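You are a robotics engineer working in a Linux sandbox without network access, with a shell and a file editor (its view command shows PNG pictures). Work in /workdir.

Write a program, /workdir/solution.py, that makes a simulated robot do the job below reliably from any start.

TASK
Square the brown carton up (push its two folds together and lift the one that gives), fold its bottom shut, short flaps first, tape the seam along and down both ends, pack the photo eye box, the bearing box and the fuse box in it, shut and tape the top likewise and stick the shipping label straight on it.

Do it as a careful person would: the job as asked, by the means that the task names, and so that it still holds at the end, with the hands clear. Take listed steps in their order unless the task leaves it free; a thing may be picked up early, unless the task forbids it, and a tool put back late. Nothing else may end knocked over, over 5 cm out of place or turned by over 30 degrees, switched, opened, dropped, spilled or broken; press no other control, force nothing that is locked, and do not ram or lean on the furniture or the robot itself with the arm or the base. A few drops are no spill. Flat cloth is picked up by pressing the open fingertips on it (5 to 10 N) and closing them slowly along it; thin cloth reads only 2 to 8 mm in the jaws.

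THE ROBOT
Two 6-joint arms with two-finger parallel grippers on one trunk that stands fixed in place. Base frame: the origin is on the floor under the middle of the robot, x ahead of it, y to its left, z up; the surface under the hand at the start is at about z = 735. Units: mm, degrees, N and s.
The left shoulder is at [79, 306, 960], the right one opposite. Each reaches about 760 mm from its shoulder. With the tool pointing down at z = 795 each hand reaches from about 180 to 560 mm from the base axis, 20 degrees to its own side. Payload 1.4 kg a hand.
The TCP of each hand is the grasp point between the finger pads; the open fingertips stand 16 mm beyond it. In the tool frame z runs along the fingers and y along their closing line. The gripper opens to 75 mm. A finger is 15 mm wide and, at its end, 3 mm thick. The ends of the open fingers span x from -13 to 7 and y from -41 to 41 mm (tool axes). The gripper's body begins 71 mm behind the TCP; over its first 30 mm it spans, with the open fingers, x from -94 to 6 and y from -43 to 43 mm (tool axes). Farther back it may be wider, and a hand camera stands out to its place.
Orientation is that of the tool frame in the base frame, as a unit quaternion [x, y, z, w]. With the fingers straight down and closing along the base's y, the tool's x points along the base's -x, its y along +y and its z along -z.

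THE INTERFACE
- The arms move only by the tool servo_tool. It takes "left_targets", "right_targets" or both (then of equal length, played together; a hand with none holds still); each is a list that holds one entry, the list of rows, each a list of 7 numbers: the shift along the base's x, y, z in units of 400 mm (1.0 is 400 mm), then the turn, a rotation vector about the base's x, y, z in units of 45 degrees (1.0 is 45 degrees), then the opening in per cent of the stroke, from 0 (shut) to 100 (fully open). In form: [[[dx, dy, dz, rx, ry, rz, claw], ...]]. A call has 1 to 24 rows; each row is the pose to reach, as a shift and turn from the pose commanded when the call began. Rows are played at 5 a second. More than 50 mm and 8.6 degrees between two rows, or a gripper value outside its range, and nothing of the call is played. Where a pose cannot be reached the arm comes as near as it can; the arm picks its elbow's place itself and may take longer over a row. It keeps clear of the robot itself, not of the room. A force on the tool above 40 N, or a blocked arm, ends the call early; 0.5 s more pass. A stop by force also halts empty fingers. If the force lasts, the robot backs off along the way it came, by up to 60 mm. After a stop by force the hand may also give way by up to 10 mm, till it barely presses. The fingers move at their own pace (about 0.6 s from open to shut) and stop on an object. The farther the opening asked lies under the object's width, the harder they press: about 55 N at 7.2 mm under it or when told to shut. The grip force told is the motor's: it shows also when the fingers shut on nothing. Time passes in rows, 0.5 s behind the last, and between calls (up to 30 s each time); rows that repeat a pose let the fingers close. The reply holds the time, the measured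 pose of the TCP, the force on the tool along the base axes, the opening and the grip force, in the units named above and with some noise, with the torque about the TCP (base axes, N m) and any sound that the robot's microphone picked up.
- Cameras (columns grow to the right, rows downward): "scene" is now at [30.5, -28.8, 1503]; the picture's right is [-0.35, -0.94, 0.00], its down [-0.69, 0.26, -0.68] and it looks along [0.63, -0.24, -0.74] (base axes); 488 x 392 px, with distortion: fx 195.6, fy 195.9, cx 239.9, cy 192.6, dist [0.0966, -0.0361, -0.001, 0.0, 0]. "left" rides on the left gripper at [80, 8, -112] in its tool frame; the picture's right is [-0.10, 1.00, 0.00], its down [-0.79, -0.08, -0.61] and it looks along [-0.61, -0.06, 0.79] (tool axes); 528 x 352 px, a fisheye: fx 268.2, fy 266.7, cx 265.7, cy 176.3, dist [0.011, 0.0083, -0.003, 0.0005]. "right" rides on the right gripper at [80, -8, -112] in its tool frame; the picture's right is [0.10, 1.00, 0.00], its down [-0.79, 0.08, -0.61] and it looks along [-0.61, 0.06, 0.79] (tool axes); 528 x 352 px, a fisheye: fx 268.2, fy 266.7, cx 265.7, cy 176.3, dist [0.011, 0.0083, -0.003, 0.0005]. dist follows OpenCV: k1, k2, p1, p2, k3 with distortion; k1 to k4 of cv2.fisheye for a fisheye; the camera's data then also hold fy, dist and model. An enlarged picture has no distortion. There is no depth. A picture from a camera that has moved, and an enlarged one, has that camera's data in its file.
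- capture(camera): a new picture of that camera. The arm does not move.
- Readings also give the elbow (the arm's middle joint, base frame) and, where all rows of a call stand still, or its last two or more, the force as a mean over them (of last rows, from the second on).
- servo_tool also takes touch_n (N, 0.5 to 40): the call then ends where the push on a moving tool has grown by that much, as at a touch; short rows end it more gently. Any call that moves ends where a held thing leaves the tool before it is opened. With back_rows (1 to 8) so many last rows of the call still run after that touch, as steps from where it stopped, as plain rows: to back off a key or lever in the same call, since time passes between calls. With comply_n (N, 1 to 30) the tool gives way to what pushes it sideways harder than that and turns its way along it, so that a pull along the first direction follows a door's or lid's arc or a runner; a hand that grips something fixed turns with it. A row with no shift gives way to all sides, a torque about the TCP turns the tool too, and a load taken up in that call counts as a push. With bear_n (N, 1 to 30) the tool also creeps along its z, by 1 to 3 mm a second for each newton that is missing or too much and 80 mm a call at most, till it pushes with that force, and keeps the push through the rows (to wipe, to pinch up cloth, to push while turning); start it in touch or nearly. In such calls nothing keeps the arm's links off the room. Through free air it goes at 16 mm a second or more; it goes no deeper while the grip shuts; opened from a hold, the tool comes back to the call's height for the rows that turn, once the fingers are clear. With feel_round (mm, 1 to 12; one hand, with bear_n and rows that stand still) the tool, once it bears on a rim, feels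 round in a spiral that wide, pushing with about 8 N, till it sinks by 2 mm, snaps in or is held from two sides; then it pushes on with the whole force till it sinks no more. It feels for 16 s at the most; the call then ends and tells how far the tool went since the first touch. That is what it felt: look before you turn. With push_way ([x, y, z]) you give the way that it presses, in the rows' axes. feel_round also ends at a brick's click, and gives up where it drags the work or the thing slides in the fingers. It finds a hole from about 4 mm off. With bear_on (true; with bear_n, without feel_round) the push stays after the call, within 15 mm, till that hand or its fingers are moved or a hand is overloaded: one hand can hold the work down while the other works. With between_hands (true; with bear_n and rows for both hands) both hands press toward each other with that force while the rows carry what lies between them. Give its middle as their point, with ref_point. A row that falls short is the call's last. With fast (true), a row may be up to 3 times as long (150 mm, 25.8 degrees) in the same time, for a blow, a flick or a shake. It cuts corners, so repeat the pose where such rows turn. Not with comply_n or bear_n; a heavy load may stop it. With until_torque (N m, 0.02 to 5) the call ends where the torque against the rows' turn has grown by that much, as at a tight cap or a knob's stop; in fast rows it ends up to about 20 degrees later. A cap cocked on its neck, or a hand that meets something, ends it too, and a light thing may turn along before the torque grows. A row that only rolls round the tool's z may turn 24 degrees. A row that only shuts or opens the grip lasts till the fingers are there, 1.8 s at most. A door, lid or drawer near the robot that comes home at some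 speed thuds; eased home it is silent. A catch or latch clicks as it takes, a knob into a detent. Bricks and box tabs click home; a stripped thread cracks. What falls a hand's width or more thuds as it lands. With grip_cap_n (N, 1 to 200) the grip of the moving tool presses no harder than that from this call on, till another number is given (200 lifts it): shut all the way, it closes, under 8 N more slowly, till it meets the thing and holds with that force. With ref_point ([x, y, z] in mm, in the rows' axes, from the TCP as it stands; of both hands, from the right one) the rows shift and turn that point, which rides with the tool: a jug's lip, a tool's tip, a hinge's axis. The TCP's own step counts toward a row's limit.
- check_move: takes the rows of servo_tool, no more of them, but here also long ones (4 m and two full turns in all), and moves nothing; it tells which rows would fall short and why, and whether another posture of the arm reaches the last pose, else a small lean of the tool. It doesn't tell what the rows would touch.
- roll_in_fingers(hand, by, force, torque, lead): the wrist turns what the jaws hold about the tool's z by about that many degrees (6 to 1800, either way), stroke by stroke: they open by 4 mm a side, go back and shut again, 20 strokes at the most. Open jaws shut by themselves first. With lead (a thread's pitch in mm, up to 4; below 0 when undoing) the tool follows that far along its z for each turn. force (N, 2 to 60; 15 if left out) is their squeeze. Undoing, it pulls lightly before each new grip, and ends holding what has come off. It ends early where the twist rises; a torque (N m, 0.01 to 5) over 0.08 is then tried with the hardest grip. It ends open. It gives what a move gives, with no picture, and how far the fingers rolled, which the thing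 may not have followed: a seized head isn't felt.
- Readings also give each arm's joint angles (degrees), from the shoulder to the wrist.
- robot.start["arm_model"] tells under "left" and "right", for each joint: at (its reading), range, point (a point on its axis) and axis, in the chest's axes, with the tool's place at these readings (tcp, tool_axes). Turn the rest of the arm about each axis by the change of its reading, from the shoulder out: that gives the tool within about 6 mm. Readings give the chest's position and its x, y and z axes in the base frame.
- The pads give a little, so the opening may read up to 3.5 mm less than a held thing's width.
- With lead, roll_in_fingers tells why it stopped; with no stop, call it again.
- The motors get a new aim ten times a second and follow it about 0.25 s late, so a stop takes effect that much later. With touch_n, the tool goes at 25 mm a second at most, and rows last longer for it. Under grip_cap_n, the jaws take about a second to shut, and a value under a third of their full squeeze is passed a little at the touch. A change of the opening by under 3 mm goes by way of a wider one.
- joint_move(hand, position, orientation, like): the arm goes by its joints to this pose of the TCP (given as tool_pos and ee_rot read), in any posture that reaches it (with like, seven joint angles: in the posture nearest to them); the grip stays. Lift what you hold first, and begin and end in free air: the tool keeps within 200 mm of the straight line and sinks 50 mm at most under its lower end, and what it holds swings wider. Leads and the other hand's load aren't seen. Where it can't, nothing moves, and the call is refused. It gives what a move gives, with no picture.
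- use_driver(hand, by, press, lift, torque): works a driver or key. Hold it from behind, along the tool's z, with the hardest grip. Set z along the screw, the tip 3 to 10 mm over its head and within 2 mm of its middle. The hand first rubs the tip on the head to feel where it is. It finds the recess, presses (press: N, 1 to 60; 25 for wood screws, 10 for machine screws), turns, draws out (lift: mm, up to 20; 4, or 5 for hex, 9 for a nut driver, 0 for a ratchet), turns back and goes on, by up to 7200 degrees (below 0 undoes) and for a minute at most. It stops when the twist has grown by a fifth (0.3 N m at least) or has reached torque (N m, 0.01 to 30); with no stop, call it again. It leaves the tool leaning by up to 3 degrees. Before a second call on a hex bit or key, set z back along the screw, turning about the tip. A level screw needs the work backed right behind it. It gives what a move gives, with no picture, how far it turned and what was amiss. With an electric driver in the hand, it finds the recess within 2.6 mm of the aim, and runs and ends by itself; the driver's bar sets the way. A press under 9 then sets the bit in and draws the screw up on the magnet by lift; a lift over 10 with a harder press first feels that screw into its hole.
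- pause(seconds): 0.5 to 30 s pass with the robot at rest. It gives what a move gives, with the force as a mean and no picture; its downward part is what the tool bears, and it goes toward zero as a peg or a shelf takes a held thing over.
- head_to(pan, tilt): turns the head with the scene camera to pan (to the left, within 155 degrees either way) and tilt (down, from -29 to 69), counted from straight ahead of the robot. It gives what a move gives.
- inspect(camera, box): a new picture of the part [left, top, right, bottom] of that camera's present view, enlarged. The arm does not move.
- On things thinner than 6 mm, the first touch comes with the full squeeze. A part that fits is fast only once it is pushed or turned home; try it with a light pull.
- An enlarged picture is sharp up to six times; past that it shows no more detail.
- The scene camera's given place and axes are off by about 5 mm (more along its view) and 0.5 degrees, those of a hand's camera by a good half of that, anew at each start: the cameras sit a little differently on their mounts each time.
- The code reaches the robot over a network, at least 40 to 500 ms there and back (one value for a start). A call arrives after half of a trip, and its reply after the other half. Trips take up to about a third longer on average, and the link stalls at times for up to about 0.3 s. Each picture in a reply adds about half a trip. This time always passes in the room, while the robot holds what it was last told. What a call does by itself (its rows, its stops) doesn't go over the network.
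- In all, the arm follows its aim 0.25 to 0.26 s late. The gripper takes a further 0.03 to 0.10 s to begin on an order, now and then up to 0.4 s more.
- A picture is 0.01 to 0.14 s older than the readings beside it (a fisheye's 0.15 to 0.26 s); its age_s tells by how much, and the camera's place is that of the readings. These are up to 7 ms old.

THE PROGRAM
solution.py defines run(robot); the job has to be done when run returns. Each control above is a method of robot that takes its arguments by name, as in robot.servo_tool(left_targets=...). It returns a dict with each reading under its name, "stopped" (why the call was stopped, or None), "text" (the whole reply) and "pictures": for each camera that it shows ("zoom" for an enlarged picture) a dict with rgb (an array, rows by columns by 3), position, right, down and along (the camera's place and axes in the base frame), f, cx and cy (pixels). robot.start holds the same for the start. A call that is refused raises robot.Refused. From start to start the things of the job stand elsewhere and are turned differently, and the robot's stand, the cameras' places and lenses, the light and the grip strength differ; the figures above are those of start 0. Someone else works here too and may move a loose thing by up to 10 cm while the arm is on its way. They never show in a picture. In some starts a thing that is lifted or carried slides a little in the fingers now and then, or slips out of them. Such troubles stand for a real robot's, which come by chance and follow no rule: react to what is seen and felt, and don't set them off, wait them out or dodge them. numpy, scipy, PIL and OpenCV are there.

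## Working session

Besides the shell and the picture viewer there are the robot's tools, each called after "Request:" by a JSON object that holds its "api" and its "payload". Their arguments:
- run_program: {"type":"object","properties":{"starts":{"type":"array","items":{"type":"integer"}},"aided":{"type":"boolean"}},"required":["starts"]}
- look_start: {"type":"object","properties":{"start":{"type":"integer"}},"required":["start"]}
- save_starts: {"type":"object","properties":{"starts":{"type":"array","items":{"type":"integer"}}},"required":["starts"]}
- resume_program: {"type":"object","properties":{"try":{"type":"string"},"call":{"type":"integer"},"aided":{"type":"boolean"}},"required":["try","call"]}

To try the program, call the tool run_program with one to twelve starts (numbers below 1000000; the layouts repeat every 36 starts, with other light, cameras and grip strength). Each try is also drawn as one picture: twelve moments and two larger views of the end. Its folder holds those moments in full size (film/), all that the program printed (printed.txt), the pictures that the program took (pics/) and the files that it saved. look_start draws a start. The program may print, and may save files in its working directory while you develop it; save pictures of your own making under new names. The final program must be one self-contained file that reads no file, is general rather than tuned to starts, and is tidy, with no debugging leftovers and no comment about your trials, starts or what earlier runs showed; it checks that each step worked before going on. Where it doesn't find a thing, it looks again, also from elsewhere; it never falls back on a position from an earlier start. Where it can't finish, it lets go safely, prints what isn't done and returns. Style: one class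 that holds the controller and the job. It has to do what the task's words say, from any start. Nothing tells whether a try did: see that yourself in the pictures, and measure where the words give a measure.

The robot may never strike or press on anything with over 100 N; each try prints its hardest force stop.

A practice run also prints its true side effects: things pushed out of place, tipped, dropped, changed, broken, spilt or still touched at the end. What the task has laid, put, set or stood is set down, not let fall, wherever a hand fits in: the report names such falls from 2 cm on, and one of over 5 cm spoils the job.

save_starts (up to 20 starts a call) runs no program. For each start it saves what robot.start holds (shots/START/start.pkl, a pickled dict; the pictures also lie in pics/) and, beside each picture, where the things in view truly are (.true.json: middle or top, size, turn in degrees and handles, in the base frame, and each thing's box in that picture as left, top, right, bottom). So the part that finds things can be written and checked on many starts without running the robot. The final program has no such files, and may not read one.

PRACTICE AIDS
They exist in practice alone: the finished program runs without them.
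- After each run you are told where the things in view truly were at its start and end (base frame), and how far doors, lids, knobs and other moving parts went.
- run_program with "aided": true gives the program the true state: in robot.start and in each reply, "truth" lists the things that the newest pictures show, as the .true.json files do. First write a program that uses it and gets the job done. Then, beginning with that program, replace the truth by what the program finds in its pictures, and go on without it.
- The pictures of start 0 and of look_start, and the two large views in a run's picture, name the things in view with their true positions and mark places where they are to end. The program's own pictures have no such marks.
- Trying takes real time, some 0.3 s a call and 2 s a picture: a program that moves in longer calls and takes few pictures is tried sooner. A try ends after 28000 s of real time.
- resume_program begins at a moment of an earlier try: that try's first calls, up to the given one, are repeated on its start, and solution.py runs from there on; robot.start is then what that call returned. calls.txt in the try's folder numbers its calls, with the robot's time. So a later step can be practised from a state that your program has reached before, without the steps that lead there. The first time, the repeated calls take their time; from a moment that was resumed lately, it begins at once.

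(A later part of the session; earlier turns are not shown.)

```bash
cd /workdir; cat src/b_see.py harness.py mk.sh lg.sh sim.py dev.py; ls runs | tail -20
```

```text
# ---------------------------------------------------------------- pictures
# A shape is a list of convex parts, each a colour and its corner points.

# direction in the plane of log(R/B) and log(G/sqrt(RB)), its tolerance, and full strength
HUES = {'card': (2, 16, .46), 'blue': (180, 25, .6), 'green': (118, 28, .4), 'yellow': (19, 7, 1.),
        'amber': (8, 8, .8), 'red': (-22, 12, .65)}
BLEED = .35                                          # pixels by which blur widens a coloured thing


def view_of(picture):
    """A picture with its camera's pose and its colours set against the grey of the room."""
    logs = np.log(cv2.GaussianBlur(picture['rgb'].astype(np.float32), (0, 0), .7) + 6)
    red, green, blue = np.moveaxis(logs, -1, 0)
    chroma, light = red - blue + 1j * (green - (red + blue) / 2), np.exp(logs.mean(-1))
    grey = chroma[(abs(chroma - .03j) < .25) & (light > 40)]
    if grey.size:
        chroma -= np.median(grey.real) + 1j * np.median(grey.imag)
    pose = np.eye(4)
    pose[:3] = np.column_stack([picture[key] for key in ('right', 'down', 'along', 'position')])
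    return dict(picture, pose=pose, chroma=chroma, light=light, tints={})


def tint(view, colour):
    """How much each pixel has of a colour, from 0 to 1; white is on a scale of ratios with no ends."""
    if colour not in view['tints']:
        if colour == 'white':
            print_size = np.ones((1 + 2 * int(view['f'] / 350),) * 2, np.uint8)
            amount = np.log(cv2.morphologyEx(view['light'], cv2.MORPH_CLOSE, print_size)) / 1.3
        elif colour == 'black':
            amount = np.clip(2.2 - 3 * view['light'] / np.median(view['light']), 0, 1)
        else:
            hue, tolerance, strength = HUES[colour]
            along = view['chroma'] * np.exp(-1j * np.radians(hue))
            stray = abs(along.imag) - along.real * sin(tolerance)
            amount = np.clip(along.real / strength, 0, 1) * np.clip(1 - stray / .06, 0, 1)
        view['tints'][colour] = amount.astype(np.float32)
    return view['tints'][colour]


def project(view, points):
    x, y, z = np.moveaxis((points - origin(view['pose'])) @ view['pose'][:3, :3], -1, 0)
    off, k = np.hypot(x, y) + 1e-9, view.get('dist')
    if view.get('model') == 'fisheye':
        angle = np.arctan2(off, z)
        radius = angle * np.polyval([*k[3::-1], 1], angle ** 2)
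    else:
        radius = off / np.maximum(z, 1)
        if k is not None:
            radius = radius * np.polyval([k[1], k[0], 1], radius ** 2)
    return np.stack([view['cx'] + view['f'] * x * radius / off,
                     view['cy'] + view.get('fy', view['f']) * y * radius / off], -1)


def sample(image, pixels, outside=0.):
    return map_coordinates(image, [pixels[..., 1], pixels[..., 0]], order=1, cval=outside)


def outline(view, corners, spacing=4):
    """Points round the outline of a convex part, as weights of its corners."""
    rays = corners - origin(view['pose'])
    ahead = rays.mean(0)
    across = np.cross(ahead, view['pose'][:3, 1])
    flat = rays @ np.column_stack([across * length(ahead), np.cross(ahead, across)]) / (rays @ ahead)[:, None]
    ring = cv2.convexHull(flat.astype(np.float32), returnPoints=False)[:, 0]
    pixels, eye, weights = project(view, corners), np.eye(len(corners)), []
    for a, b in zip(ring, np.roll(ring, -1)):
        steps = 1 + int(min(length(pixels[a] - pixels[b]), 600) / spacing)
        weights.append(eye[a] + np.outer(np.arange(steps) / steps, eye[b] - eye[a]))
    return np.concatenate(weights)


def paint(view, shape):
    """The pixels that a shape covers."""
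    mask = np.zeros(view['light'].shape, np.uint8)
    for _, corners in shape:
        if view.get('model') == 'fisheye':
            ring = project(view, outline(view, corners, 15) @ corners)
        else:
            ring = cv2.convexHull(project(view, corners).astype(np.float32))
        cv2.fillPoly(mask, [np.round(ring * 16).astype(np.int32)], 1, shift=4)
    return mask


def agreement(view, shape):
    """Pixels of the right colour under a shape, less a share for those of a wrong one."""
    total = 0
    for colour in {colour for colour, _ in shape}:
        mask = paint(view, [part for part in shape if part[0] == colour])
        total += (cv2.mean(tint(view, colour), mask)[0] - .35) * cv2.countNonZero(mask)
    return total


def climb(score, start, steps, halvings=3):
    """Pattern search for the values with the best score."""
    best, top = np.array(start, float), score(start)
    for moves in (np.diag(steps)[np.nonzero(steps)] / 2 ** k for k in range(halvings + 1)):
        for _ in range(12):
            before = top
            for move in (*moves, *-moves):
                trial = score(best + move)
                if trial > top:
                    best, top = best + move, trial
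            if top == before:
                break
    return best, top


def find_edges(view, shape, reach):
    """Looks across a shape's outline for its colours' edges, up to reach pixels off.

    Gives a function that tells how far another view and shape miss them, and how many were sought.
    """
    mask, found, sought = paint(view, shape).astype(np.float32), [], 0
    offsets = np.arange(-reach - 2.5, reach + 2.6, .5)
    for colour, corners in shape:
        weights = outline(view, corners)
        ends = project(view, weights @ corners)
        along = np.roll(ends, -1, 0) - ends
        normals = along[:, ::-1] * [1, -1] / (length(along)[:, None] + 1e-9)
        weights = (weights + np.roll(weights, -1, 0)) / 2
        pixels = project(view, weights @ corners)
        free = (sample(mask, pixels + 2.5 * normals, 1.) < .2) & (length(along) > 1.5)
        weights, pixels, normals = weights[free], pixels[free], normals[free]
        profile = sample(tint(view, colour), pixels[:, None] + offsets[:, None] * normals[:, None], np.nan)
        sums = np.lib.stride_tricks.sliding_window_view(profile, 4, axis=1).mean(-1)
        drop = np.nan_to_num(sums[:, :-5] - sums[:, 5:])
        at = 1 + (drop * (1 - .25 * abs(offsets[4:-4]) / reach))[:, 1:-1].argmax(1)
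        before, peak, after = (drop[np.arange(len(at)), at + k] for k in (-1, 0, 1))
        off = offsets[at + 4] - BLEED + np.clip((after - before) / (4 * (2 * peak - before - after) + 1e-9), -.5, .5)
        good = peak > .25
        found.append((weights[good], (pixels + off[:, None] * normals)[good], normals[good]))
        sought += len(good)
    targets, normals = (np.concatenate([entry[k] for entry in found]) for k in (1, 2))

    def misses(view, shape):
        points = np.concatenate([entry[0] @ corners for entry, (_, corners) in zip(found, shape)])
        return ((project(view, points) - targets) * normals).sum(1)
    return misses, sought


def fit(model, start, spread, reaches=(8, 4, 2, 2)):
    """Fits values, known to be within about spread of start, so that outlines meet their edges.

    model(values) gives pairs of a view and a shape. The result is the values, the share of the
    outlines that was met, and the information matrix.
    """
    start, spread = np.array(start, float), np.array(spread, float)
    values = start
    for reach in reaches:
        edges = [find_edges(view, shape, reach) for view, shape in model(values)]
        now, *beside = (np.concatenate([misses(*pair) for (misses, _), pair in zip(edges, model(values + step))])
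                        for step in np.vstack([0 * spread, np.eye(len(spread)) * .01]))
        slopes, missed = (np.array(beside) - now) / .01, now
        for scale in np.geomspace(reach, max(.4, reach / 6), 5):
            weighted = slopes / (1 + (missed / scale) ** 2) / max(1, reach / 4) ** 2
            information = weighted @ slopes.T
            step = np.linalg.solve(information + np.diag(spread ** -2), (start - values) / spread ** 2 - weighted @ now)
            missed = now + step @ slopes
        values = values + step
    return values, (abs(missed) < 1.3).sum() / max(sum(sought for _, sought in edges), 20), information


def from_above(view, image, height, xs, ys):
    """An image of a view, laid out on a level plane; rows go with xs and columns with ys."""
    return sample(image, project(view, np.stack(np.broadcast_arrays(xs[:, None], ys, height), -1)), np.nan)


def face(view, shape, reach=70):
    """The view turned so that the colours of a shape fall on those in the picture."""
    score = 0
    for colour in {colour for colour, _ in shape} & set(HUES):
        mask = paint(view, [part for part in shape if part[0] == colour]).astype(np.float32)
        seen = np.pad(tint(view, colour) - .3, reach)
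        score = score + cv2.matchTemplate(seen, mask, cv2.TM_CCORR) / np.sqrt(mask.sum() + 200)
    down, right = np.degrees((np.array(np.unravel_index(score.argmax(), score.shape)) - reach) / view['f'])
    return dict(view, pose=view['pose'] @ nudge([0, 0, 0, down, -right, 0]))


def locate(view, shape):
    """The pose of a hand's camera from a shape whose place is known, the share met and the information."""
    view = face(view, shape)
    values, share, information = fit(lambda six: [(dict(view, pose=view['pose'] @ nudge(six)), shape)], np.zeros(6),
                                     (15, 15, 15, 3, 3, 3), (20, 12, 8, 4, 2, 2))
    return view['pose'] @ nudge(values), share, information




# ======== development harness
import pickle, time, traceback
np.set_printoptions(precision=1, suppress=True, linewidth=200)
class Counting:
    def __init__(s, robot, n): s.robot = robot; s.n = n; s.start = robot.start; s.Refused = robot.Refused; s.truth = {}; s.now = []; s.t = 0
    def __getattr__(s, k):
        f = getattr(s.robot, k)
        def g(**a):
            s.n += 1
            try: r = f(**a)
            except s.Refused as e: LOG(f'REFUSED {k} {e}'); raise
            s.t = r.get('time_s', s.t)
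            if r.get('stopped'): LOG(f'STOP {k} {r["stopped"]}')
            if r.get('heard'): LOG(f'heard {r["heard"]}')
            if 'out of reach' in r.get('text', ''): LOG('REACH ' + r['text'][-400:])
            if k in ('inspect', 'capture'): s.now = r.get('truth') or []; s.truth.update({t['name']: t for t in s.now})
            return r
        return g
def LOG(t):
    with open('log.txt', 'a') as f: f.write(f'{C.n:4d} {C.t:4.0f} {time.process_time():4.0f} {t}\n')
def traced(name, after=None, before=None):
    f = getattr(Packer, name)
    def g(s, *a, **k):
        if before: LOG(f'{name} {before(s, *a, **k)}')
        r = f(s, *a, **k)
        if after:
            t = after(s, r, *a, **k)
            if t: LOG(f'{name}: {t}')
        return r
    setattr(Packer, name, g)
def angles():
    o = [''.join(w[0] for w in t['name'].split()[2:]).replace('bw', 'Bw') + f"={t['now']:.0f}" for t in C.now if 'now' in t]
    o += [f"{t['name'][:7]}{[round(v) for v in t['centre']]}y{t['yaw']:.0f}t{t['tilt']}" for t in C.now if t['name'] in ('brown carton', 'shipping label', *BOXES)]
    return ' '.join(sorted(o))
TRUE = {'carton': 'brown carton', 'label': 'shipping label', 'tape gun': 'red tape gun', 'leaflet': 'carton leaflet'}
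def versus(s, n):
    t = C.truth.get(TRUE.get(n, n)); return f"{n} {s.places.get(n)} true {t and (t['centre'], t['yaw'], t['tilt'])}"
traced('survey', lambda s, r: f'edges {s.near} {s.left}\n' + '\n'.join('      ' + versus(s, n) for n in s.places))
traced('fit_arm', lambda s, r, h: f'{h} {len(s.sightings[h])} {s.errors[h]}')
traced('measure', lambda s, r, *a: f"{r} {s.places['carton']} {angles()}")
traced('match_carton', lambda s, r, *a: f'{r[0]} {r[1]:.2f}')
traced('measure_corner', lambda s, r: f"{s.corner:.1f} {s.places['carton']} {angles()}")
traced('refind', lambda s, r, n: versus(s, n))
traced('confirm', lambda s, r, h, n: f'{r - s.places[n]}')
traced('follow', lambda s, r, ways, *a, **k: ' | '.join(f"{h[0]} {origin(w.poses[-1]).round()} e{(origin(s.tip(h)) - origin(w.poses[-1])).round()} F{w.forces[-1].round()} w{s.opening(h):.0f}" for h, w in ways.items()))
for _n in ('slide', 'drag'): traced(_n, before=lambda s, g: f"{s.places['carton']} -> {g}")
traced('shift_box', lambda s, r, n, d: f'{n} {s.places[n]}')
def rolled(s, r, tape, hold):
    F = inverse(on_table(*s.places['carton'])); p = s.loads['right'].point; now = carry(F @ s.tip('right'), p[None])[0]; aim_ = carry(F @ tape.poses[-1], p[None])[0]
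    s.zoom((*s.places['carton'][:2], 880), 560)
    return f"roller {aim_.round()} e{(now - aim_).round()} turn {six_of(F @ s.tip('right') @ inverse(tape.poses[-1]) @ inverse(F))[3:].round()} {angles()}"
traced('roll', rolled)
traced('level', lambda s, r, h, w: f'{r[2, 3]:.1f} left {s.tip(h)[2, 3] - w.poses[-1, 2, 3]:.1f}')
traced('break_open', lambda s, r, p: f"{r} span {length(origin(s.tip('left')) - origin(s.tip('right'))):.1f}")
traced('let_go', before=lambda s: traceback.format_exc(limit=-1).strip().split('\n')[-1])
_plan = Packer.plan
def plan(s, hand, action, start=None, goal=None, load=EMPTY):
    c = s.rate(hand, action, s.places['carton'] if start is None else start, goal, load); LOG(f'plan {hand} cost {c.min():.1f} option {c.argmin()}')
    return _plan(s, hand, action, start, goal, load)
Packer.plan = plan
def run(robot):
    global C
    C = Counting(robot, RESUME[1] if RESUME else 0); first = 0
    if RESUME:
        job = Packer.__new__(Packer); first, state = pickle.load(open(f'/workdir/runs/{RESUME[0]}/state_{RESUME[1]}.pkl', 'rb')); job.__dict__.update(state, robot=C, loads=dict.fromkeys(SIDE, EMPTY), returns={})
    else: job = Packer(C)
    todo = job.steps()
    def wrapped(k, name, step):
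        def g():
            state = {a: v for a, v in job.__dict__.items() if a not in ('robot', 'steps', 'loads', 'returns')}
            if state['scene']: state['scene'] = {a: v for a, v in state['scene'].items() if a not in ('rgb', 'chroma', 'tints')}
            state['reading'] = {a: v for a, v in state['reading'].items() if a != 'pictures'}
            pickle.dump((k, state), open(f'state_{C.n}.pkl', 'wb')); LOG(f'==== {k} {name}'); step()
        return g
    job.steps = lambda: [(n, wrapped(k, n, f)) for k, (n, f) in enumerate(todo)][first:UPTO]
    try: job.run()
    except Exception: LOG(traceback.format_exc()); print(traceback.format_exc()[-600:])
    try:
        job.zoom((*job.places['carton'][:2], 800), 450); C.capture(camera='scene')
        LOG('final ' + angles() + str([(t['centre'], t['yaw']) for t in C.now if t['name'] in ('red tape gun', 'label feeder')]))
        if C.now: job.stand_back(PARKED); C.head_to(pan=150., tilt=0.)
    except Exception: pass
    LOG('end')
#!/bin/bash
# mk.sh [upto] [try call]  -> development build;  mk.sh final -> clean build
if [ "$1" = final ]; then cat src/*.py > solution.py; exit; fi
R=None; [ -n "$2" ] && R="('$2', $3)"
(echo "import os; os.environ['OPENBLAS_NUM_THREADS']='1'"; cat src/*.py; echo "UPTO, RESUME = ${1:-99}, $R"; cat harness.py; [ -n "$X" ] && cat $X) > solution.py; python -m py_compile solution.py && echo built
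#!/bin/bash
# lg.sh try from to [width]: compact log
awk -v a=${2:-0} -v b=${3:-99999} '$1+0>=a && $1+0<=b' runs/$1/log.txt | grep -v -E 'match_carton|fit_arm' | sed -E 's/ (bearing|fuse bo|photo e|shippin)\[[^ ]+ [^ ]+ [^ ]+//g; s/ F\[-?0\. +-?0\. +-?0\.\]//g; s/\.( |\])/\1/g; s/ +/ /g; s/\[ /[/g; s/follow: //; s/ \(the readings.*//; s/ [a-z]{3}=-?[01]\b//g' | cut -c1-${4:-170}
"""Offline planning test: perfect perception, kinematic arms."""
from dev import *
LAY=pickle.load(open('/workdir/layouts.pkl','rb'))
FIX={6:dict(edges=(324,400)),10:dict(edges=(224,420)),9:{'tape gun':(450,-520,0)},28:{'tape gun':(440,-536,10)},24:{'tape gun':(520,-500,12)},35:{'tape gun':(500,-620,12)},
     4:{'tape gun':(615,-610,20)},1:{'leaflet':(652,-434,1)}}
class Fake:
    class Refused(Exception): pass
    def __init__(s,n): s.start=pickle.load(open(f'/workdir/shots/{n}/start.pkl','rb'))
    def pause(s,**k): return s.start
class Sim(Packer):
    def __init__(s,n,verbose):
        super().__init__(Fake(n)); s.n=n; s.rows=0; s.log=[]; s.verbose=verbose; s.bent=False; s.worst=0
        for h in SIDE: s.errors[h][[3,6]]=3,12
    def say(s,t): s.log.append(t)
    def survey(s):
        P=dict(LAY[s.n],**FIX.get(s.n,{})); s.near,s.left=P.pop('edges'); s.places={k:np.array(v,float) for k,v in P.items()}
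    def calibrate(s): s.say('views %d %d'%tuple(len(np.unique(s.view_points(h),axis=0)) for h in SIDE))
    def refind(s,name): pass
    def confirm(s,hand,name): s.expect=22 if name=='tape gun' else BOXES[name][1][1]; return s.places[name]
    def fit_arm(s,h): pass
    def measure(s,*shapes):
        s.stand_back()
        if shapes: s.shape=shapes[0]
        return 0
    def measure_corner(s):
        s.stand_back()
        if s.bent: s.corner=90; s.shape=lying_shape(90)
    def break_open(s,p): s.bent=True; return True
    def drag(s,g): s.expect=3; super().drag(g); s.say('drag %s'%s.places['carton'].round())
    def slide(s,g): super().slide(g); s.say('slide %s'%s.places['carton'].round())
    def shift_box(s,n,d): super().shift_box(n,d); s.say('BOX %s %s'%(n[:5],s.places[n].round()))
    def tip_over(s,*a): super().tip_over(*a); s.say('tip %s'%s.places['carton'].round())
    def opening(s,h): return s.expect
    def tip(s,h): return s.last[h]
    last={}
    def follow(s,ways,*a,**k):
        for h,w in ways.items(): s.last[h]=w.poses[-1]
        super().follow(ways,*a,**k)
    def roll(s,t,h):
        super().roll(t,h)
        if len(t.poses)==1: s.heard+='snap'
    def drive(s,routes,step=36,hold=0):
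        for h,r in routes.items(): s.command[h]=r[-1]
        s.rows+=max(map(len,routes.values()))+hold+3
    def travel(s,goals):
        if not s.verbose>1: return s.drive({h:g[None] for h,g in goals.items()})
        super().travel(goals)
    def plan(s,hand,action,start=None,goal=None,load=EMPTY):
        c=s.rate(hand,action,s.places['carton'] if start is None else start,goal,load); s.worst=max(s.worst,c.min())
        s.say('%s%.0f'%(hand[0],c.min())+('!' if c.min()>20 else ''))
        return super().plan(hand,action,start,goal,load)
    def retry(s,work,*a,**k): return work(*a)
    def go(s,upto=99):
        for name,step in s.steps()[:upto]:
            t=time.time(); s.log=[]
            try: step()
            except RuntimeError as e:
                print(s.n,'FAIL',name,e,*s.log); return
            if s.verbose or any('!' in x for x in s.log): print(f'{s.n:2d} {name[:22]:22s} {time.time()-t:4.1f}s',*s.log,flush=True)
        print(s.n,'done worst %.0f rows'%s.worst,s.rows,flush=True)
if __name__=='__main__':
    for n in eval(sys.argv[1]): Sim(n,int(sys.argv[2])).go(int(sys.argv[3]) if len(sys.argv)>3 else 99)
import glob,json,pickle,time,sys,os
os.environ.setdefault('OMP_NUM_THREADS','1'); os.environ.setdefault('OPENBLAS_NUM_THREADS','1')
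_all=f'/tmp/all_{os.getpid()}.py'
open(_all,'w').write(''.join(open(f).read() for f in sorted(glob.glob('/workdir/src/*.py'))))
exec(compile(open(_all).read(),_all,'exec'))
np.set_printoptions(precision=1,suppress=True,linewidth=200)
def load(f):
    c=json.load(open(f[:-4]+'.json')); c['rgb']=cv2.imread(f)[...,::-1].copy(); return c
def draw(view,shape,im=None,col=(0,255,0),s=1):
    if im is None: im=cv2.resize(np.ascontiguousarray(view['rgb'][...,::-1]),None,fx=s,fy=s,interpolation=cv2.INTER_CUBIC)
    for c,V in shape:
        r=(project(view,outline(view,V,10)@V)+.5)*s-.5
        cv2.polylines(im,[np.round(r*16).astype(np.int32)],True,col,1,cv2.LINE_AA,4)
    return im
def tile(ims,cols,f='v/m.png'):
    h=max(i.shape[0] for i in ims);w=max(i.shape[1] for i in ims)
    ims=[np.pad(i,((0,h-i.shape[0]),(0,w-i.shape[1]),(0,0))) for i in ims]; ims+=[ims[0]*0]*(-len(ims)%cols)
    cv2.imwrite(f,np.vstack([np.hstack(ims[i:i+cols]) for i in range(0,len(ims),cols)]))
def tp(t,dyaw=0): return np.array([*t['centre'][:2],t['yaw']+dyaw])
036_start26
036_start27
036_start32
036_start34
036_start4
036_start8
037_start22
037_start25
037_start28
037_start30
038_start22
038_start25
038_start28
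038_start30
039_start12
039_start22
039_start25
039_start28
039_start3
039_start30
```

```bash
cd /workdir; ls runs/039_start30 | head -40; ls runs/039_start30/film; grep -n '====' runs/039_start30/log.txt; cat runs/039_start30/printed.txt | tail -5; ./lg.sh 039_start30 0 99999 | tail -130
```

```text
calls.txt
film
film.png
log.txt
pics
printed.txt
solution.py
state_0.pkl
state_13.pkl
state_139.pkl
state_149.pkl
state_160.pkl
state_216.pkl
state_235.pkl
state_244.pkl
state_258.pkl
state_273.pkl
state_288.pkl
state_308.pkl
state_370.pkl
state_73.pkl
00_0s.png
01_36s.png
02_73s.png
03_111s.png
04_165s.png
05_249s.png
06_364s.png
07_515s.png
08_709s.png
09_830s.png
10_970s.png
11_1088s.png
1:   0    0    0 ==== 0 find the things
10:  13   10    2 ==== 1 locate the hands
18:  73  138    7 ==== 2 square the carton up
101: 139  367   41 ==== 3 stand it bottom up
113: 149  399   42 ==== 4 fold the short flaps of the bottom
125: 160  426   44 ==== 5 fold the long flaps and tape the seam of the bottom
182: 216  581   50 ==== 6 turn it upright
201: 235  646   52 ==== 7 bring it within reach
213: 244  673   62 ==== 8 pack the photo eye box
228: 258  709   62 ==== 9 pack the bearing box
243: 273  743   63 ==== 10 pack the fuse box
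258: 288  777   63 ==== 11 fold the short flaps of the top
279: 308  831   66 ==== 12 fold the long flaps and tape the seam of the top
343: 370  998   70 ==== 13 stick the label on
395:    pickle.dump((k, state), open(f'state_{C.n}.pkl', 'wb')); LOG(f'==== {k} {name}'); step()
    ~~~~~~~~~~^^^^^^^^^^^^^^^^^^^^^^^^^^^^^^^^^^^^^^^^^^^^^^^^^^^^^^^^^^^^^^^^^^^^^^^^^^^^^^^^
  File "solution.py", line 947, in drive
    raise RuntimeError(stop or 'a pose was out of reach')
RuntimeError: a pose was out of reach

 355 968 70 heard rip, rip
 355 968 70 r [217 -150 931] e[1 -0 1] F[5 0 -1] w22 | l [450 -99 844] e[-14 -8 4] F[-4 -0 -14] w0
 356 968 70 roll: roller [-125 0 51] e[1 -1 1] turn [-0 -0 -0] Bw=93 bbf=90 brown c[446, -92, 787]y0t90 btf=90 fbf=90 ftf=90 lbf=90 ltf=90 lw=87 rtf=90
 357 970 70 r [217 -150 931] e[1 -1 1] F[3 0 -1] w22 | l [450 -99 844] e[-12 -7 3] F[-2 -0 -14] w0
 358 970 70 roll: roller [-125 0 51] e[1 -2 2] turn [-0 -0 -0] Bw=93 bbf=90 brown c[446, -92, 787]y0t90 btf=90 fbf=90 ftf=90 lbf=90 ltf=90 lw=87 rtf=90
 359 972 70 heard snap
 359 972 70 r [235 -150 943] e[-1 -0 -1] F[2 0 -1] w22 | l [450 -99 844] e[-11 -7 3] F[-2 -0 -14] w0
 360 972 70 roll: roller [-125 0 51] e[1 0 0] turn [0 -1 0] Bw=93 bbf=90 brown c[446, -92, 787]y0t90 btf=90 fbf=90 ftf=90 lbf=90 ltf=90 lw=87 rtf=90
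 361 977 70 r [203 -150 1019] e[-1 1 -1] w22 | l [449 -55 914] e[-0 -2 -3] w0
 365 989 70 r [512 -616 755] e[3 -3 10] w22
 366 991 70 r [512 -616 749] e[3 -3 10] w22
 367 993 70 r [512 -616 749] e[1 -2 5] w52
 368 995 70 r [512 -616 849] e[-0 -0 -5] w52
 370 998 70 measure: 0 [451.2 -163.7 0.7] Bw=93 bbf=90 brown c[446, -92, 787]y0t90 btf=90 ftf=90 lbf=90 ltf=90 lw=87 rtf=90 rw=87
 370 998 70 ==== 13 stick the label on
 371 998 70 measure: 0 [451 -164.4 0.8] Bw=93 bbf=90 brown c[446, -92, 787]y0t90 btf=90 ftf=90 lbf=90 ltf=90 lw=87 rtf=90 rw=87
 372 998 70 refind: label [689.7 78.9 -0.2] true ([686.0, 75.0, 810.0], -90.0, 0)
 372 998 94 plan left cost 0.0 option 0
 372 998 94 plan left cost 0.0 option 0
 372 998 94 plan right cost 0.0 option 16
 374 1030 94 l [580 79 870] e[0 -0 1] w34
 375 1033 94 l [647 79 809] e[-0 0 4] w34
 376 1036 94 l [647 79 809] e[0 0 7] w0
 377 1041 94 l [573 79 910] e[2 -0 -2] w0
 379 1045 94 l [432 -135 939] e[-1 -0 4] w0
 380 1049 94 l [416 -135 874] e[1 1 1] w0
 382 1056 94 r [496 -134 844] e[-7 -5 -1] F[0 0 -5] w0
 383 1058 94 l [409 -135 853] e[-0 0 2] w0
 384 1060 94 l [409 -135 853] e[0 0 2] w10
 385 1063 94 REACH : [3.6, 1.7, 6.6]
right_moment: [-0.07, 0.05, -0.01]
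right_gripper_width: 0.0
right_gripper_force: 32.1
right_joint angles: [18.5, 40.0, 0.0, 78.2, 49.9, 77.0, -39.5]
right_elbow: [240.0, -239.8, 1161.9]
left joints allow a turn about the tool's z of: [80.0, 0.0]
chest position: [-0.1, -0.2, 960.2]
chest axes: [[1.0, 0.0, 0.0001], [0.0, 1.0, 0.0], [-0.0001, 0.0, 1.0]]
head pan, tilt: [-15.0, 56.0]
 387 1065 94 let_go RuntimeError: a pose was out of reach
 388 1066 94 REACH t_force: [0.4, -0.1, 1.0]
right_moment: [-0.01, 0.0, -0.04]
right_gripper_width: 0.0
right_gripper_force: 31.2
right_joint angles: [18.4, 39.9, 0.0, 78.2, 49.9, 76.9, -39.5]
right_elbow: [240.0, -239.8, 1161.9]
left joints allow a turn about the tool's z of: [80.0, 0.0]
chest position: [-0.0, -0.2, 960.2]
chest axes: [[1.0, 0.0, 0.0], [0.0, 1.0, 0.0], [0.0, 0.0, 1.0]]
head pan, tilt: [-15.0, 56.0]
 390 1069 94 let_go RuntimeError: a pose was out of reach
 391 1070 94 REACH t_force: [-0.3, 0.1, 1.2]
right_moment: [0.01, 0.01, -0.04]
right_gripper_width: 0.0
right_gripper_force: 31.6
right_joint angles: [18.5, 39.9, 0.0, 78.1, 49.9, 76.9, -39.5]
right_elbow: [240.0, -239.8, 1161.9]
left joints allow a turn about the tool's z of: [80.0, 0.0]
chest position: [-0.0, -0.2, 960.2]
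chest axes: [[1.0, 0.0, 0.0], [0.0, 1.0, 0.0], [0.0, 0.0, 1.0]]
head pan, tilt: [-15.0, 56.0]
 393 1072 94 Traceback (most recent call last):
 File "solution.py", line 1282, in retry
 return work(*arguments)
 File "solution.py", line 1778, in g
 pickle.dump((k, state), open(f'state_{C.n}.pkl', 'wb')); LOG(f'==== {k} {name}'); step()
 ~~~~^^
 File "solution.py", line 1676, in stick_label
 self.phase(stick, 4, 8)
 ~~~~~~~~~~^^^^^^^^^^^^^
 File "solution.py", line 968, in phase
 self.follow({hand: phases[k] for hand, phases in plans.items()}, step, hold)
 ~~~~~~~~~~~^^^^^^^^^^^^^^^^^^^^^^^^^^^^^^^^^^^^^^^^^^^^^^^^^^^^^^^^^^^^^^^^^
 File "solution.py", line 1730, in g
 r = f(s, *a, **k)
 File "solution.py", line 964, in follow
 self.drive({hand: self.route_of(hand, whole) for hand, whole in ways.items()}, step, hold)
 ~~~~~~~~~~^^^^^^^^^^^^^^^^^^^^^^^^^^^^^^^^^^^^^^^^^^^^^^^^^^^^^^^^^^^^^^^^^^^^^^^^^^^^^^^^
 File "solution.py", line 947, in drive
 raise RuntimeError(stop or 'a pose was out of reach')
RuntimeError: a pose was out of reach

During handling of the above exception, another exception occurred:

Traceback (most recent call last):
 File "solution.py", line 1693, in run
 self.retry(steps[0][1])
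 ~~~~~~~~~~^^^^^^^^^^^^^
 File "solution.py", line 1286, in retry
 self.let_go()
 ~~~~~~~~~~~^^
 File "solution.py", line 1730, in g
 r = f(s, *a, **k)
 File "solution.py", line 1295, in let_go
 self.follow({hand: way(shift(z=np.array([0, 60 * (tip[2, 3] < 1000)])) @ tip, width)})
 ~~~~~~~~~~~^^^^^^^^^^^^^^^^^^^^^^^^^^^^^^^^^^^^^^^^^^^^^^^^^^^^^^^^^^^^^^^^^^^^^^^^^^^
 File "solution.py", line 1730, in g
 r = f(s, *a, **k)
 File "solution.py", line 964, in follow
 self.drive({hand: self.route_of(hand, whole) for hand, whole in ways.items()}, step, hold)
 ~~~~~~~~~~^^^^^^^^^^^^^^^^^^^^^^^^^^^^^^^^^^^^^^^^^^^^^^^^^^^^^^^^^^^^^^^^^^^^^^^^^^^^^^^^
 File "solution.py", line 947, in drive
 raise RuntimeError(stop or 'a pose was out of reach')
RuntimeError: a pose was out of reach

During handling of the above exception, another exception occurred:

Traceback (most recent call last):
 File "solution.py", line 1781, in run
 try: job.run()
 ~~~~~~~^^
 File "solution.py", line 1698, in run
 self.let_go()
 ~~~~~~~~~~~^^
 File "solution.py", line 1730, in g
 r = f(s, *a, **k)
 File "solution.py", line 1295, in let_go
 self.follow({hand: way(shift(z=np.array([0, 60 * (tip[2, 3] < 1000)])) @ tip, width)})
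 ~~~~~~~~~~~^^^^^^^^^^^^^^^^^^^^^^^^^^^^^^^^^^^^^^^^^^^^^^^^^^^^^^^^^^^^^^^^^^^^^^^^^^^
 File "solution.py", line 1730, in g
 r = f(s, *a, **k)
 File "solution.py", line 964, in follow
 self.drive({hand: self.route_of(hand, whole) for hand, whole in ways.items()}, step, hold)
 ~~~~~~~~~~^^^^^^^^^^^^^^^^^^^^^^^^^^^^^^^^^^^^^^^^^^^^^^^^^^^^^^^^^^^^^^^^^^^^^^^^^^^^^^^^
 File "solution.py", line 947, in drive
 raise RuntimeError(stop or 'a pose was out of reach')
RuntimeError: a pose was out of reach

 395 1072 94 final Bw=93 bbf=90 brown c[446, -92, 787]y0t90 btf=90 fbf=90 ftf=90 lbf=90 ltf=90 lw=87 rtf=90 rw=87 75.0, 772.0], -90.0)]
 398 1088 94 end
```

View /workdir/runs/039_start30/film.png

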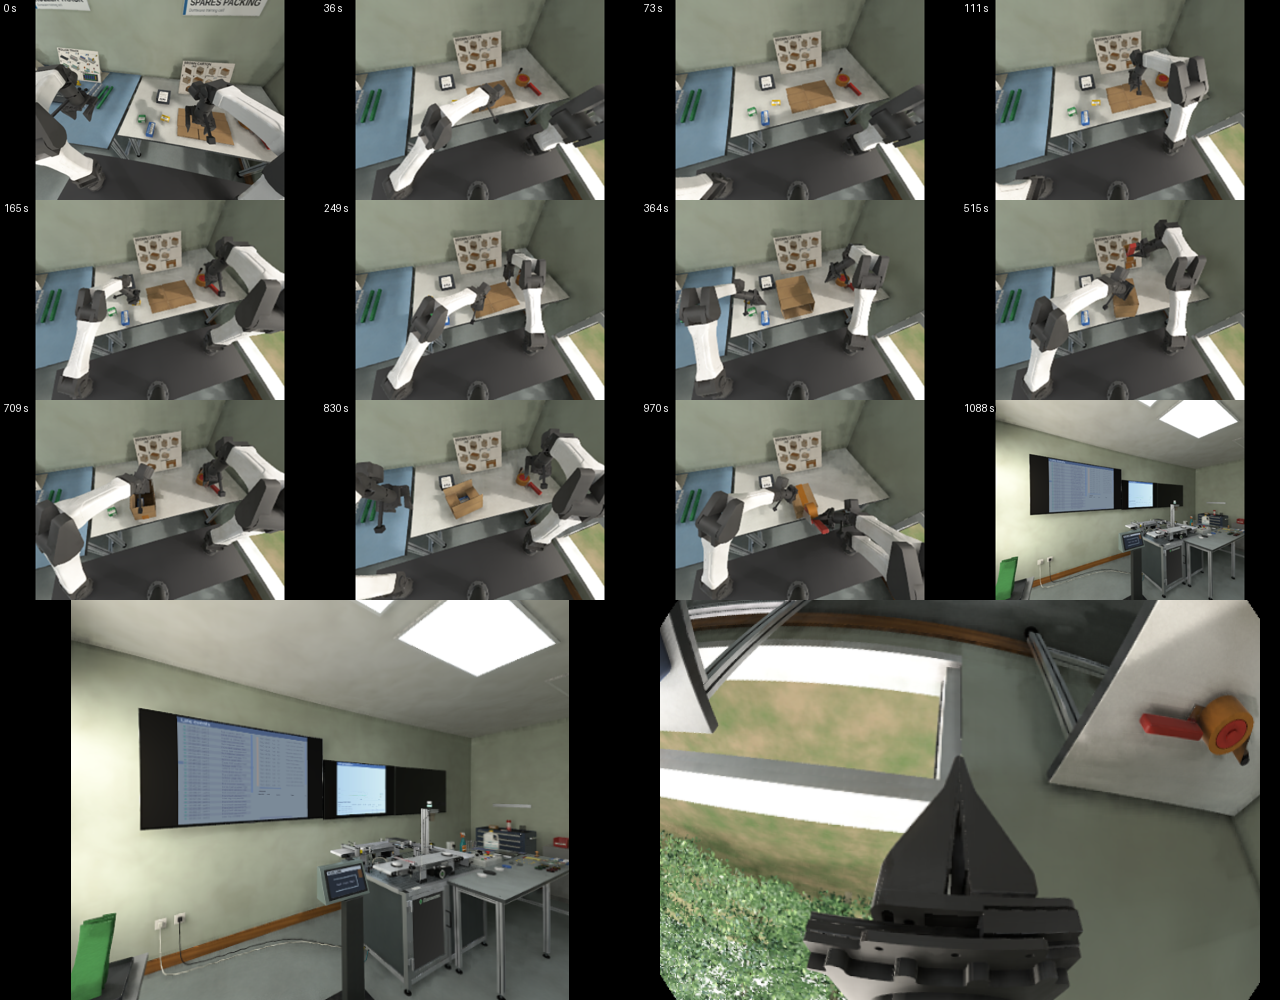

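```bash
cd /workdir; ./lg.sh 039_start30 213 308 200 | grep -v plan; ls runs/039_start30/pics | tr '\n' ' '
```

```text
 213 576 49 r [505 -609 749] e[2 -2 5] w52
 214 578 49 r [505 -609 849] e[-3 2 -6] w52
 216 581 50 measure: 0 [453.4 -170.6 -6.3] Bw=92 bbf=90 brown c[463, -98, 861]y174t90 fbf=90 lbf=91 lw=88 rbf=92 rw=88
 216 581 50 ==== 6 turn it upright
 219 594 51 l [464 -75 861] e[-1 -0 0] w48 | r [443 -266 861] e[2 -2 1] w48
 220 597 51 l [462 -92 861] e[-0 1 4] F[-1 -7 1] w48 | r [445 -250 861] e[2 -1 2] F[1 7 1] w48
 222 604 51 l [485 -92 857] e[4 -0 8] F[-1 -7 1] w48 | r [469 -250 857] e[1 -1 -0] F[1 7 1] w48
 223 608 51 l [490 -43 918] e[-2 -2 -4] w48 | r [464 -298 918] e[0 1 -2] w48
 226 615 51 measure: 0 [479.8 -170 -6.9] Bw=93 bbf=90 brown c[485, -99, 849]y-96t93 fbf=90 lbf=90 lw=87 rw=87
 228 625 52 l [491 -74 848] e[-1 1 2] w48 | r [468 -266 848] e[-1 -1 2] w48
 229 628 52 l [489 -91 848] e[-1 -1 3] F[-1 -7 1] w48 | r [470 -249 848] e[2 -2 6] F[1 7 1] w48
 231 635 52 l [489 -91 798] e[-2 -0 5] F[-1 -7 1] w48 | r [470 -249 798] e[2 -2 4] F[1 7 1] w48
 232 639 52 l [495 -43 859] e[-2 -2 -2] w48 | r [464 -298 859] e[-2 -1 -2] w48
 235 646 52 measure: 0 [478.2 -170.6 -7.7] Bw=93 bbf=90 brown c[485, -99, 787]y-7t90 lbf=90 lw=87 rw=87
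 235 646 52 ==== 7 bring it within reach
 236 646 53 measure: 0 [478.1 -170.7 -7.7] Bw=93 bbf=90 brown c[485, -99, 787]y-7t90 lbf=90 lw=87 rw=87
 236 646 58 drag [478.1 -170.7 -7.7] -> [467.8 -19.9 -7.2]
 238 657 58 r [468 -247 879] e[2 0 -1] w30
 239 661 58 r [468 -247 879] e[1 -0 -3] w3
 240 666 58 r [458 -96 879] e[1 -2 -1] w3
 241 668 58 r [458 -96 879] e[1 -1 -1] w30
 242 670 58 r [458 -96 954] e[2 -0 1] w30
 244 673 58 measure: 0 [470.3 -24.5 -7.7] Bw=93 brown c[476, 48, 787]y-7t90 fbf=90 lbf=90 lw=87 rw=87
 244 673 62 ==== 8 pack the photo eye box
 245 673 62 measure: 0 [470.2 -24.4 -7.6] Bw=93 brown c[476, 48, 787]y-7t90 fbf=90 lbf=90 lw=87 rw=87
 246 673 62 refind: photo eye box [396.4 132.6 -2.3] true ([393.0, 127.0, 754.0], -2.0, 0)
 248 684 62 l [384 133 835] e[-0 1 3] w72
 250 685 62 confirm: [1.4 0.4 -0 ]
 251 688 62 l [386 133 755] e[-0 -1 2] w72
 252 691 62 l [386 133 755] e[-0 -0 1] w48
 253 694 62 l [386 133 835] e[-1 2 -3] w48
 255 703 62 l [462 7 782] e[-2 -3 24] w48
 256 704 62 l [462 7 768] e[-2 -4 37] w48
 257 706 62 l [462 7 768] e[-3 -6 37] w56
 258 709 62 l [452 -13 962] e[1 0 -1] w56
 258 709 62 ==== 9 pack the bearing box
 260 713 63 measure: 0 [470.3 -24.4 -7.7] Bw=93 brown c[476, 48, 787]y-7t90 fbf=90 lbf=90 ltf=2 lw=87 rw=87
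 261 713 63 refind: bearing box [476.9 222.2 9.1] true ([473.0, 216.0, 750.0], -81.0, 0)
 263 718 63 l [465 220 827] e[1 1 2] w75
 265 720 63 confirm: [0.1 -0.4 -0.8]
 266 722 63 l [465 220 747] e[2 -1 2] w75
 267 726 63 l [465 220 747] e[1 -1 0] w54
 268 728 63 l [465 220 827] e[-5 1 -6] w54
 270 737 63 l [421 -49 776] e[3 -4 23] w54
 271 738 63 l [421 -49 762] e[13 -9 40] w54
 272 740 63 l [421 -49 762] e[16 -11 40] w62
 273 743 63 l [423 -28 962] e[-0 0 1] w62
 273 743 63 ==== 10 pack the fuse box
 275 747 63 measure: 0 [470.4 -24.8 -7.5] Bw=92 brown c[476, 48, 787]y-7t90 fbf=90 lbf=90 lw=88 rw=88
 276 747 63 refind: fuse box [594.6 244.5 -35.5] true ([590.0, 239.0, 748.0], -35.0, 0)
 278 752 63 l [604 238 823] e[-2 2 1] w64
 280 754 63 confirm: [-1 -1.2 -0.2]
 281 756 63 l [603 236 743] e[1 1 5] w64
 282 760 63 l [603 236 743] e[-2 1 1] w39
 283 762 63 l [603 236 823] e[-2 1 -1] w39
 285 771 63 l [512 -62 768] e[3 -3 14] w39
 286 772 63 l [512 -62 754] e[4 -4 28] w39
 287 774 63 l [512 -62 754] e[2 -3 7] w48
 288 777 63 l [510 -40 959] e[-1 0 -3] w48
 288 777 63 ==== 11 fold the short flaps of the top
 290 782 64 measure: 0 [471.8 -24.9 -7.6] Bw=92 brown c[476, 48, 787]y-7t90 fbf=90 lbf=90 lw=88 rw=88
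 290 782 64 drag [471.8 -24.9 -7.6] -> [472.2 -26.8 -78.5]
 292 789 64 l [407 -94 879] e[-1 -0 -5] w30
 293 792 64 l [407 -94 879] e[-0 1 -2] w3
 294 798 64 l [386 12 879] e[-1 -2 -2] w3
 295 800 64 l [386 12 879] e[-1 -1 -1] w30
 296 801 64 l [386 12 954] e[-1 1 -4] w30
 298 805 65 measure: 0 [471.5 -28.2 -77 ] Bw=93 brown c[544, -12, 787]y-77t90 lbf=90 lw=87 rbf=90 rw=87
 300 811 65 l [402 118 875] e[0 -1 3] w75 | r [473 -190 875] e[-0 -1 -3] w75
 301 816 65 STOP servo_tool stopped in row 22 (left hand): the held thing left the tool; the commanded pose is now the measured one
 304 822 65 l [414 64 787] e[1 -2 8] w23 | r [460 -136 787] e[-2 -2 9] w23
 305 824 65 l [407 97 892] e[0 -0 -1] w75 | r [468 -169 892] e[-1 -0 -5] w75
 308 831 66 measure: 0 [471.3 -27.6 -76.6] Bw=93 brown c[544, -12, 787]y-77t90 lbf=90 ltf=91 lw=87 rbf=90 rtf=91 rw=87
 308 831 66 ==== 12 fold the long flaps and tape the seam of the top
000_left.json 000_left.png 000_right.json 000_right.png 000_scene.json 000_scene.png 005_scene.json 005_scene.png 006_zoom.json 006_zoom.png 007_zoom.json 007_zoom.png 008_zoom.json 008_zoom.png 009_zoom.json 009_zoom.png 010_zoom.json 010_zoom.png 011_zoom.json 011_zoom.png 012_zoom.json 012_zoom.png 013_zoom.json 013_zoom.png 015_zoom.json 015_zoom.png 020_left.json 020_left.png 024_left.json 024_left.png 028_left.json 028_left.png 032_left.json 032_left.png 036_left.json 036_left.png 040_left.json 040_left.png 044_left.json 044_left.png 048_left.json 048_left.png 057_right.json 057_right.png 061_right.json 061_right.png 065_right.json 065_right.png 069_right.json 069_right.png 074_right.json 074_right.png 078_right.json 078_right.png 082_right.json 082_right.png 085_right.json 085_right.png 089_zoom.json 089_zoom.png 090_zoom.json 090_zoom.png 091_zoom.json 091_zoom.png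 092_zoom.json 092_zoom.png 093_zoom.json 093_zoom.png 096_zoom.json 096_zoom.png 097_zoom.json 097_zoom.png 102_left.json 102_left.png 114_zoom.json 114_zoom.png 121_zoom.json 121_zoom.png 134_zoom.json 134_zoom.png 139_zoom.json 139_zoom.png 152_zoom.json 152_zoom.png 157_zoom.json 157_zoom.png 174_zoom.json 174_zoom.png 175_zoom.json 175_zoom.png 185_zoom.json 185_zoom.png 186_zoom.json 186_zoom.png 197_zoom.json 197_zoom.png 198_zoom.json 198_zoom.png 208_zoom.json 208_zoom.png 211_zoom.json 211_zoom.png 223_right.json 223_right.png 232_zoom.json 232_zoom.png 234_zoom.json 234_zoom.png 240_zoom.json 240_zoom.png 242_zoom.json 242_zoom.png 244_zoom.json 244_zoom.png 246_zoom.json 246_zoom.png 248_zoom.json 248_zoom.png 259_zoom.json 259_zoom.png 270_zoom.json 270_zoom.png 280_zoom.json 280_zoom.png 281_zoom.json 281_zoom.png 290_zoom.json 290_zoom.png 291_zoom.json 291_zoom.png 292_zoom.json 292_zoom.png 296_left.json 296_left.png 307_zoom.json 307_zoom.png 308_zoom.json 308_zoom.png 312_left.json 312_left.png 323_zoom.json 323_zoom.png 324_zoom.json 324_zoom.png 328_left.json 328_left.png 338_zoom.json 338_zoom.png 347_zoom.json 347_zoom.png 358_zoom.json 358_zoom.png 359_zoom.json 359_zoom.png 368_zoom.json 368_zoom.png 377_zoom.json 377_zoom.png 379_zoom.json 379_zoom.png 391_right.json 391_right.png 399_zoom.json 399_zoom.png 401_zoom.json 401_zoom.png 406_zoom.json 406_zoom.png 408_zoom.json 408_zoom.png 411_zoom.json 411_zoom.png 413_zoom.json 413_zoom.png 423_zoom.json 423_zoom.png 424_zoom.json 424_zoom.png 425_zoom.json 425_zoom.png 448_zoom.json 448_zoom.png 449_scene.json 449_scene.png 
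```

```bash
cd /workdir; for s in 28 25 30 3; do echo "== $s"; a=$(grep '==== 8' runs/039_start$s/log.txt | head -1 | awk '{print $1}'); b=$(grep '==== 11' runs/039_start$s/log.txt | head -1| awk '{print $1}'); ./lg.sh 039_start$s $a ${b:-9999} 140 | grep -E '====|plan|e\[[^]]* [0-9]{2}\]|measure|STOP' ; done; sed -n 254,258p runs/039_start30/calls.txt | cut -c1-400
```

```text
== 28
 211 471 38 measure: 0 [406.8 -102.7 7.7] Bw=92 brown c[434, -178, 787]y-173t90 fbf=90 rbf=90 rw=88
 211 471 44 ==== 8 pack the photo eye box
 212 471 44 measure: 0 [406.7 -102.7 7.7] Bw=92 brown c[434, -178, 787]y-173t90 fbf=90 rbf=90 rw=88
 214 471 45 plan left cost 21.9 option 8
 214 471 45 plan left cost 22.0 option 8
 214 471 45 plan left cost 22.5 option 8
 214 471 45 plan left cost 24.2 option 4
 219 486 45 l [482 111 755] e[2 -4 35] w71
 222 495 45 ==== 8 pack the photo eye box
 223 495 46 measure: 0 [406.8 -102.7 7.7] Bw=92 brown c[434, -178, 787]y-173t90 fbf=90 rbf=90 rw=88
 224 495 46 plan left cost 3.7 option 4
 231 509 46 plan left cost 13.8 option 12
 234 519 46 l [414 -70 767] e[4 -12 16] w51
 235 520 46 l [414 -70 767] e[4 -13 16] w56
 236 523 46 ==== 9 pack the bearing box
 239 534 46 measure: 0 [406.1 -104.6 7.6] Bw=92 brown c[434, -179, 787]y-173t90 fbf=90 rbf=90 rw=87
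 240 534 46 plan left cost 1.3 option 6
 247 546 46 plan left cost 2.0 option 9
 250 556 46 l [365 -142 776] e[3 -9 24] w54
 251 557 46 l [365 -142 762] e[4 -11 38] w54
 252 559 46 l [365 -142 762] e[5 -14 38] w62
 253 562 46 ==== 10 pack the fuse box
 255 567 47 measure: 0 [406.6 -108.4 8.5] Bw=92 brown c[436, -182, 787]y-172t90 fbf=90 rbf=90 rw=88
 256 567 47 plan left cost 0.0 option 3
 263 579 47 plan left cost 1.7 option 9
 269 596 47 ==== 11 fold the short flaps of the top
== 25
 239 568 47 measure: 0 [350.3 -52.1 11 ] Bw=92 brown c[340, 22, 787]y11t90 fbf=90 lw=88 rw=88
 239 568 55 ==== 8 pack the photo eye box
 240 568 55 measure: 0 [350.3 -51.9 10.9] Bw=92 brown c[340, 22, 787]y11t90 fbf=90 lw=88 rw=88
 241 568 55 plan left cost 0.0 option 3
 248 591 55 plan left cost 3.8 option 17
 250 599 55 l [356 -20 782] e[3 -9 11] w48
 251 601 55 l [356 -20 768] e[7 -18 23] w48
 252 602 55 l [356 -20 768] e[9 -20 23] w56
 253 605 55 ==== 9 pack the bearing box
 256 614 56 measure: 0 [350.9 -51.6 11 ] Bw=92 brown c[342, 21, 787]y11t90 btf=2 fbf=90 lw=88 rw=88
 257 614 56 plan left cost 0.1 option 0
 264 628 56 plan left cost 1.1 option 5
 266 637 56 l [312 -91 776] e[4 -15 28] w54
 267 638 56 l [312 -91 762] e[4 -15 41] w54
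 268 640 56 l [312 -91 762] e[3 -18 39] w62
 269 643 56 ==== 10 pack the fuse box
 271 646 56 measure: 0 [353.5 -57.7 8.6] Bw=92 brown c[347, 16, 787]y9t90 btf=2 fbf=90 lw=88 rw=88
 272 646 56 plan left cost 0.0 option 3
 279 659 56 plan left cost 1.3 option 5
 282 669 56 l [404 -81 770] e[2 -5 10] w39
 283 670 56 l [404 -81 756] e[6 -10 17] w39
 284 672 56 l [404 -81 756] e[8 -11 16] w48
 285 675 56 ==== 11 fold the short flaps of the top
== 30
 244 673 58 measure: 0 [470.3 -24.5 -7.7] Bw=93 brown c[476, 48, 787]y-7t90 fbf=90 lbf=90 lw=87 rw=87
 244 673 62 ==== 8 pack the photo eye box
 245 673 62 measure: 0 [470.2 -24.4 -7.6] Bw=93 brown c[476, 48, 787]y-7t90 fbf=90 lbf=90 lw=87 rw=87
 246 673 62 plan left cost 2.9 option 0
 253 694 62 plan left cost 4.1 option 7
 255 703 62 l [462 7 782] e[-2 -3 24] w48
 256 704 62 l [462 7 768] e[-2 -4 37] w48
 257 706 62 l [462 7 768] e[-3 -6 37] w56
 258 709 62 ==== 9 pack the bearing box
 260 713 63 measure: 0 [470.3 -24.4 -7.7] Bw=93 brown c[476, 48, 787]y-7t90 fbf=90 lbf=90 ltf=2 lw=87 rw=87
 261 713 63 plan left cost 0.0 option 0
 268 728 63 plan left cost 1.0 option 5
 270 737 63 l [421 -49 776] e[3 -4 23] w54
 271 738 63 l [421 -49 762] e[13 -9 40] w54
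 272 740 63 l [421 -49 762] e[16 -11 40] w62
 273 743 63 ==== 10 pack the fuse box
 275 747 63 measure: 0 [470.4 -24.8 -7.5] Bw=92 brown c[476, 48, 787]y-7t90 fbf=90 lbf=90 lw=88 rw=88
 276 747 63 plan left cost 0.3 option 0
 283 762 63 plan left cost 1.7 option 2
 285 771 63 l [512 -62 768] e[3 -3 14] w39
 286 772 63 l [512 -62 754] e[4 -4 28] w39
 288 777 63 ==== 11 fold the short flaps of the top
== 3
 245 617 45 measure: 0 [423.4 -220.4 -12.2] Bw=93 bbf=90 brown c[436, -155, 787]y-12t90 lbf=90 lw=87 rbf=90 rw=87
 245 617 51 ==== 8 pack the photo eye box
 246 617 51 measure: 0 [423.9 -220.2 -11.9] Bw=93 bbf=90 brown c[436, -155, 787]y-12t90 lbf=90 lw=87 rbf=90 rw=87
 247 617 51 plan right cost 0.0 option 0
 255 641 51 plan right cost 1.7 option 7
 260 656 51 ==== 9 pack the bearing box
 262 658 52 measure: 0 [423.5 -221.8 -12.2] Bw=93 bbf=90 brown c[436, -156, 787]y-12t90 lbf=90 lw=87 rbf=90 rw=87
 263 658 52 plan right cost 3.1 option 1
 271 675 52 plan right cost 1.0 option 5
 273 683 52 r [372 -243 776] e[4 2 22] w58
 274 684 52 r [372 -243 762] e[14 3 36] w58
 275 686 52 r [372 -243 762] e[18 2 36] w62
 276 689 52 ==== 10 pack the fuse box
 278 691 52 measure: 0 [423.6 -221.7 -12.1] Bw=93 bbf=90 brown c[435, -156, 787]y-12t90 lbf=90 lw=87 rbf=90 rw=87
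 280 691 52 plan left cost 27.3 option 8
 280 691 53 plan right cost 27.3 option 4
 280 691 53 plan left cost 27.5 option 8
 280 691 53 plan right cost 27.6 option 4
 288 711 53 ==== 10 pack the fuse box
 289 711 53 measure: 0 [423.8 -221.8 -12.2] Bw=93 bbf=90 brown c[435, -156, 787]y-12t90 lbf=90 lw=87 rbf=90 rw=87
 291 711 53 plan left cost 27.3 option 8
 291 711 54 plan right cost 27.3 option 4
 291 711 54 plan left cost 27.5 option 8
 291 711 54 plan right cost 27.6 option 4
 299 731 54 ==== 10 pack the fuse box
 300 731 54 measure: 0 [423.2 -221.7 -12.3] Bw=93 bbf=90 brown c[435, -156, 787]y-12t90 lbf=90 lw=87 rbf=90 rw=87
 302 731 54 plan left cost 27.3 option 8
 302 731 55 plan right cost 27.3 option 4
 302 731 55 plan left cost 27.4 option 8
 302 731 55 plan right cost 27.5 option 4
254 699.2 s servo_tool
255 702.7 s servo_tool
256 704.3 s servo_tool
257 706.0 s servo_tool
258 709.2 s servo_tool
```

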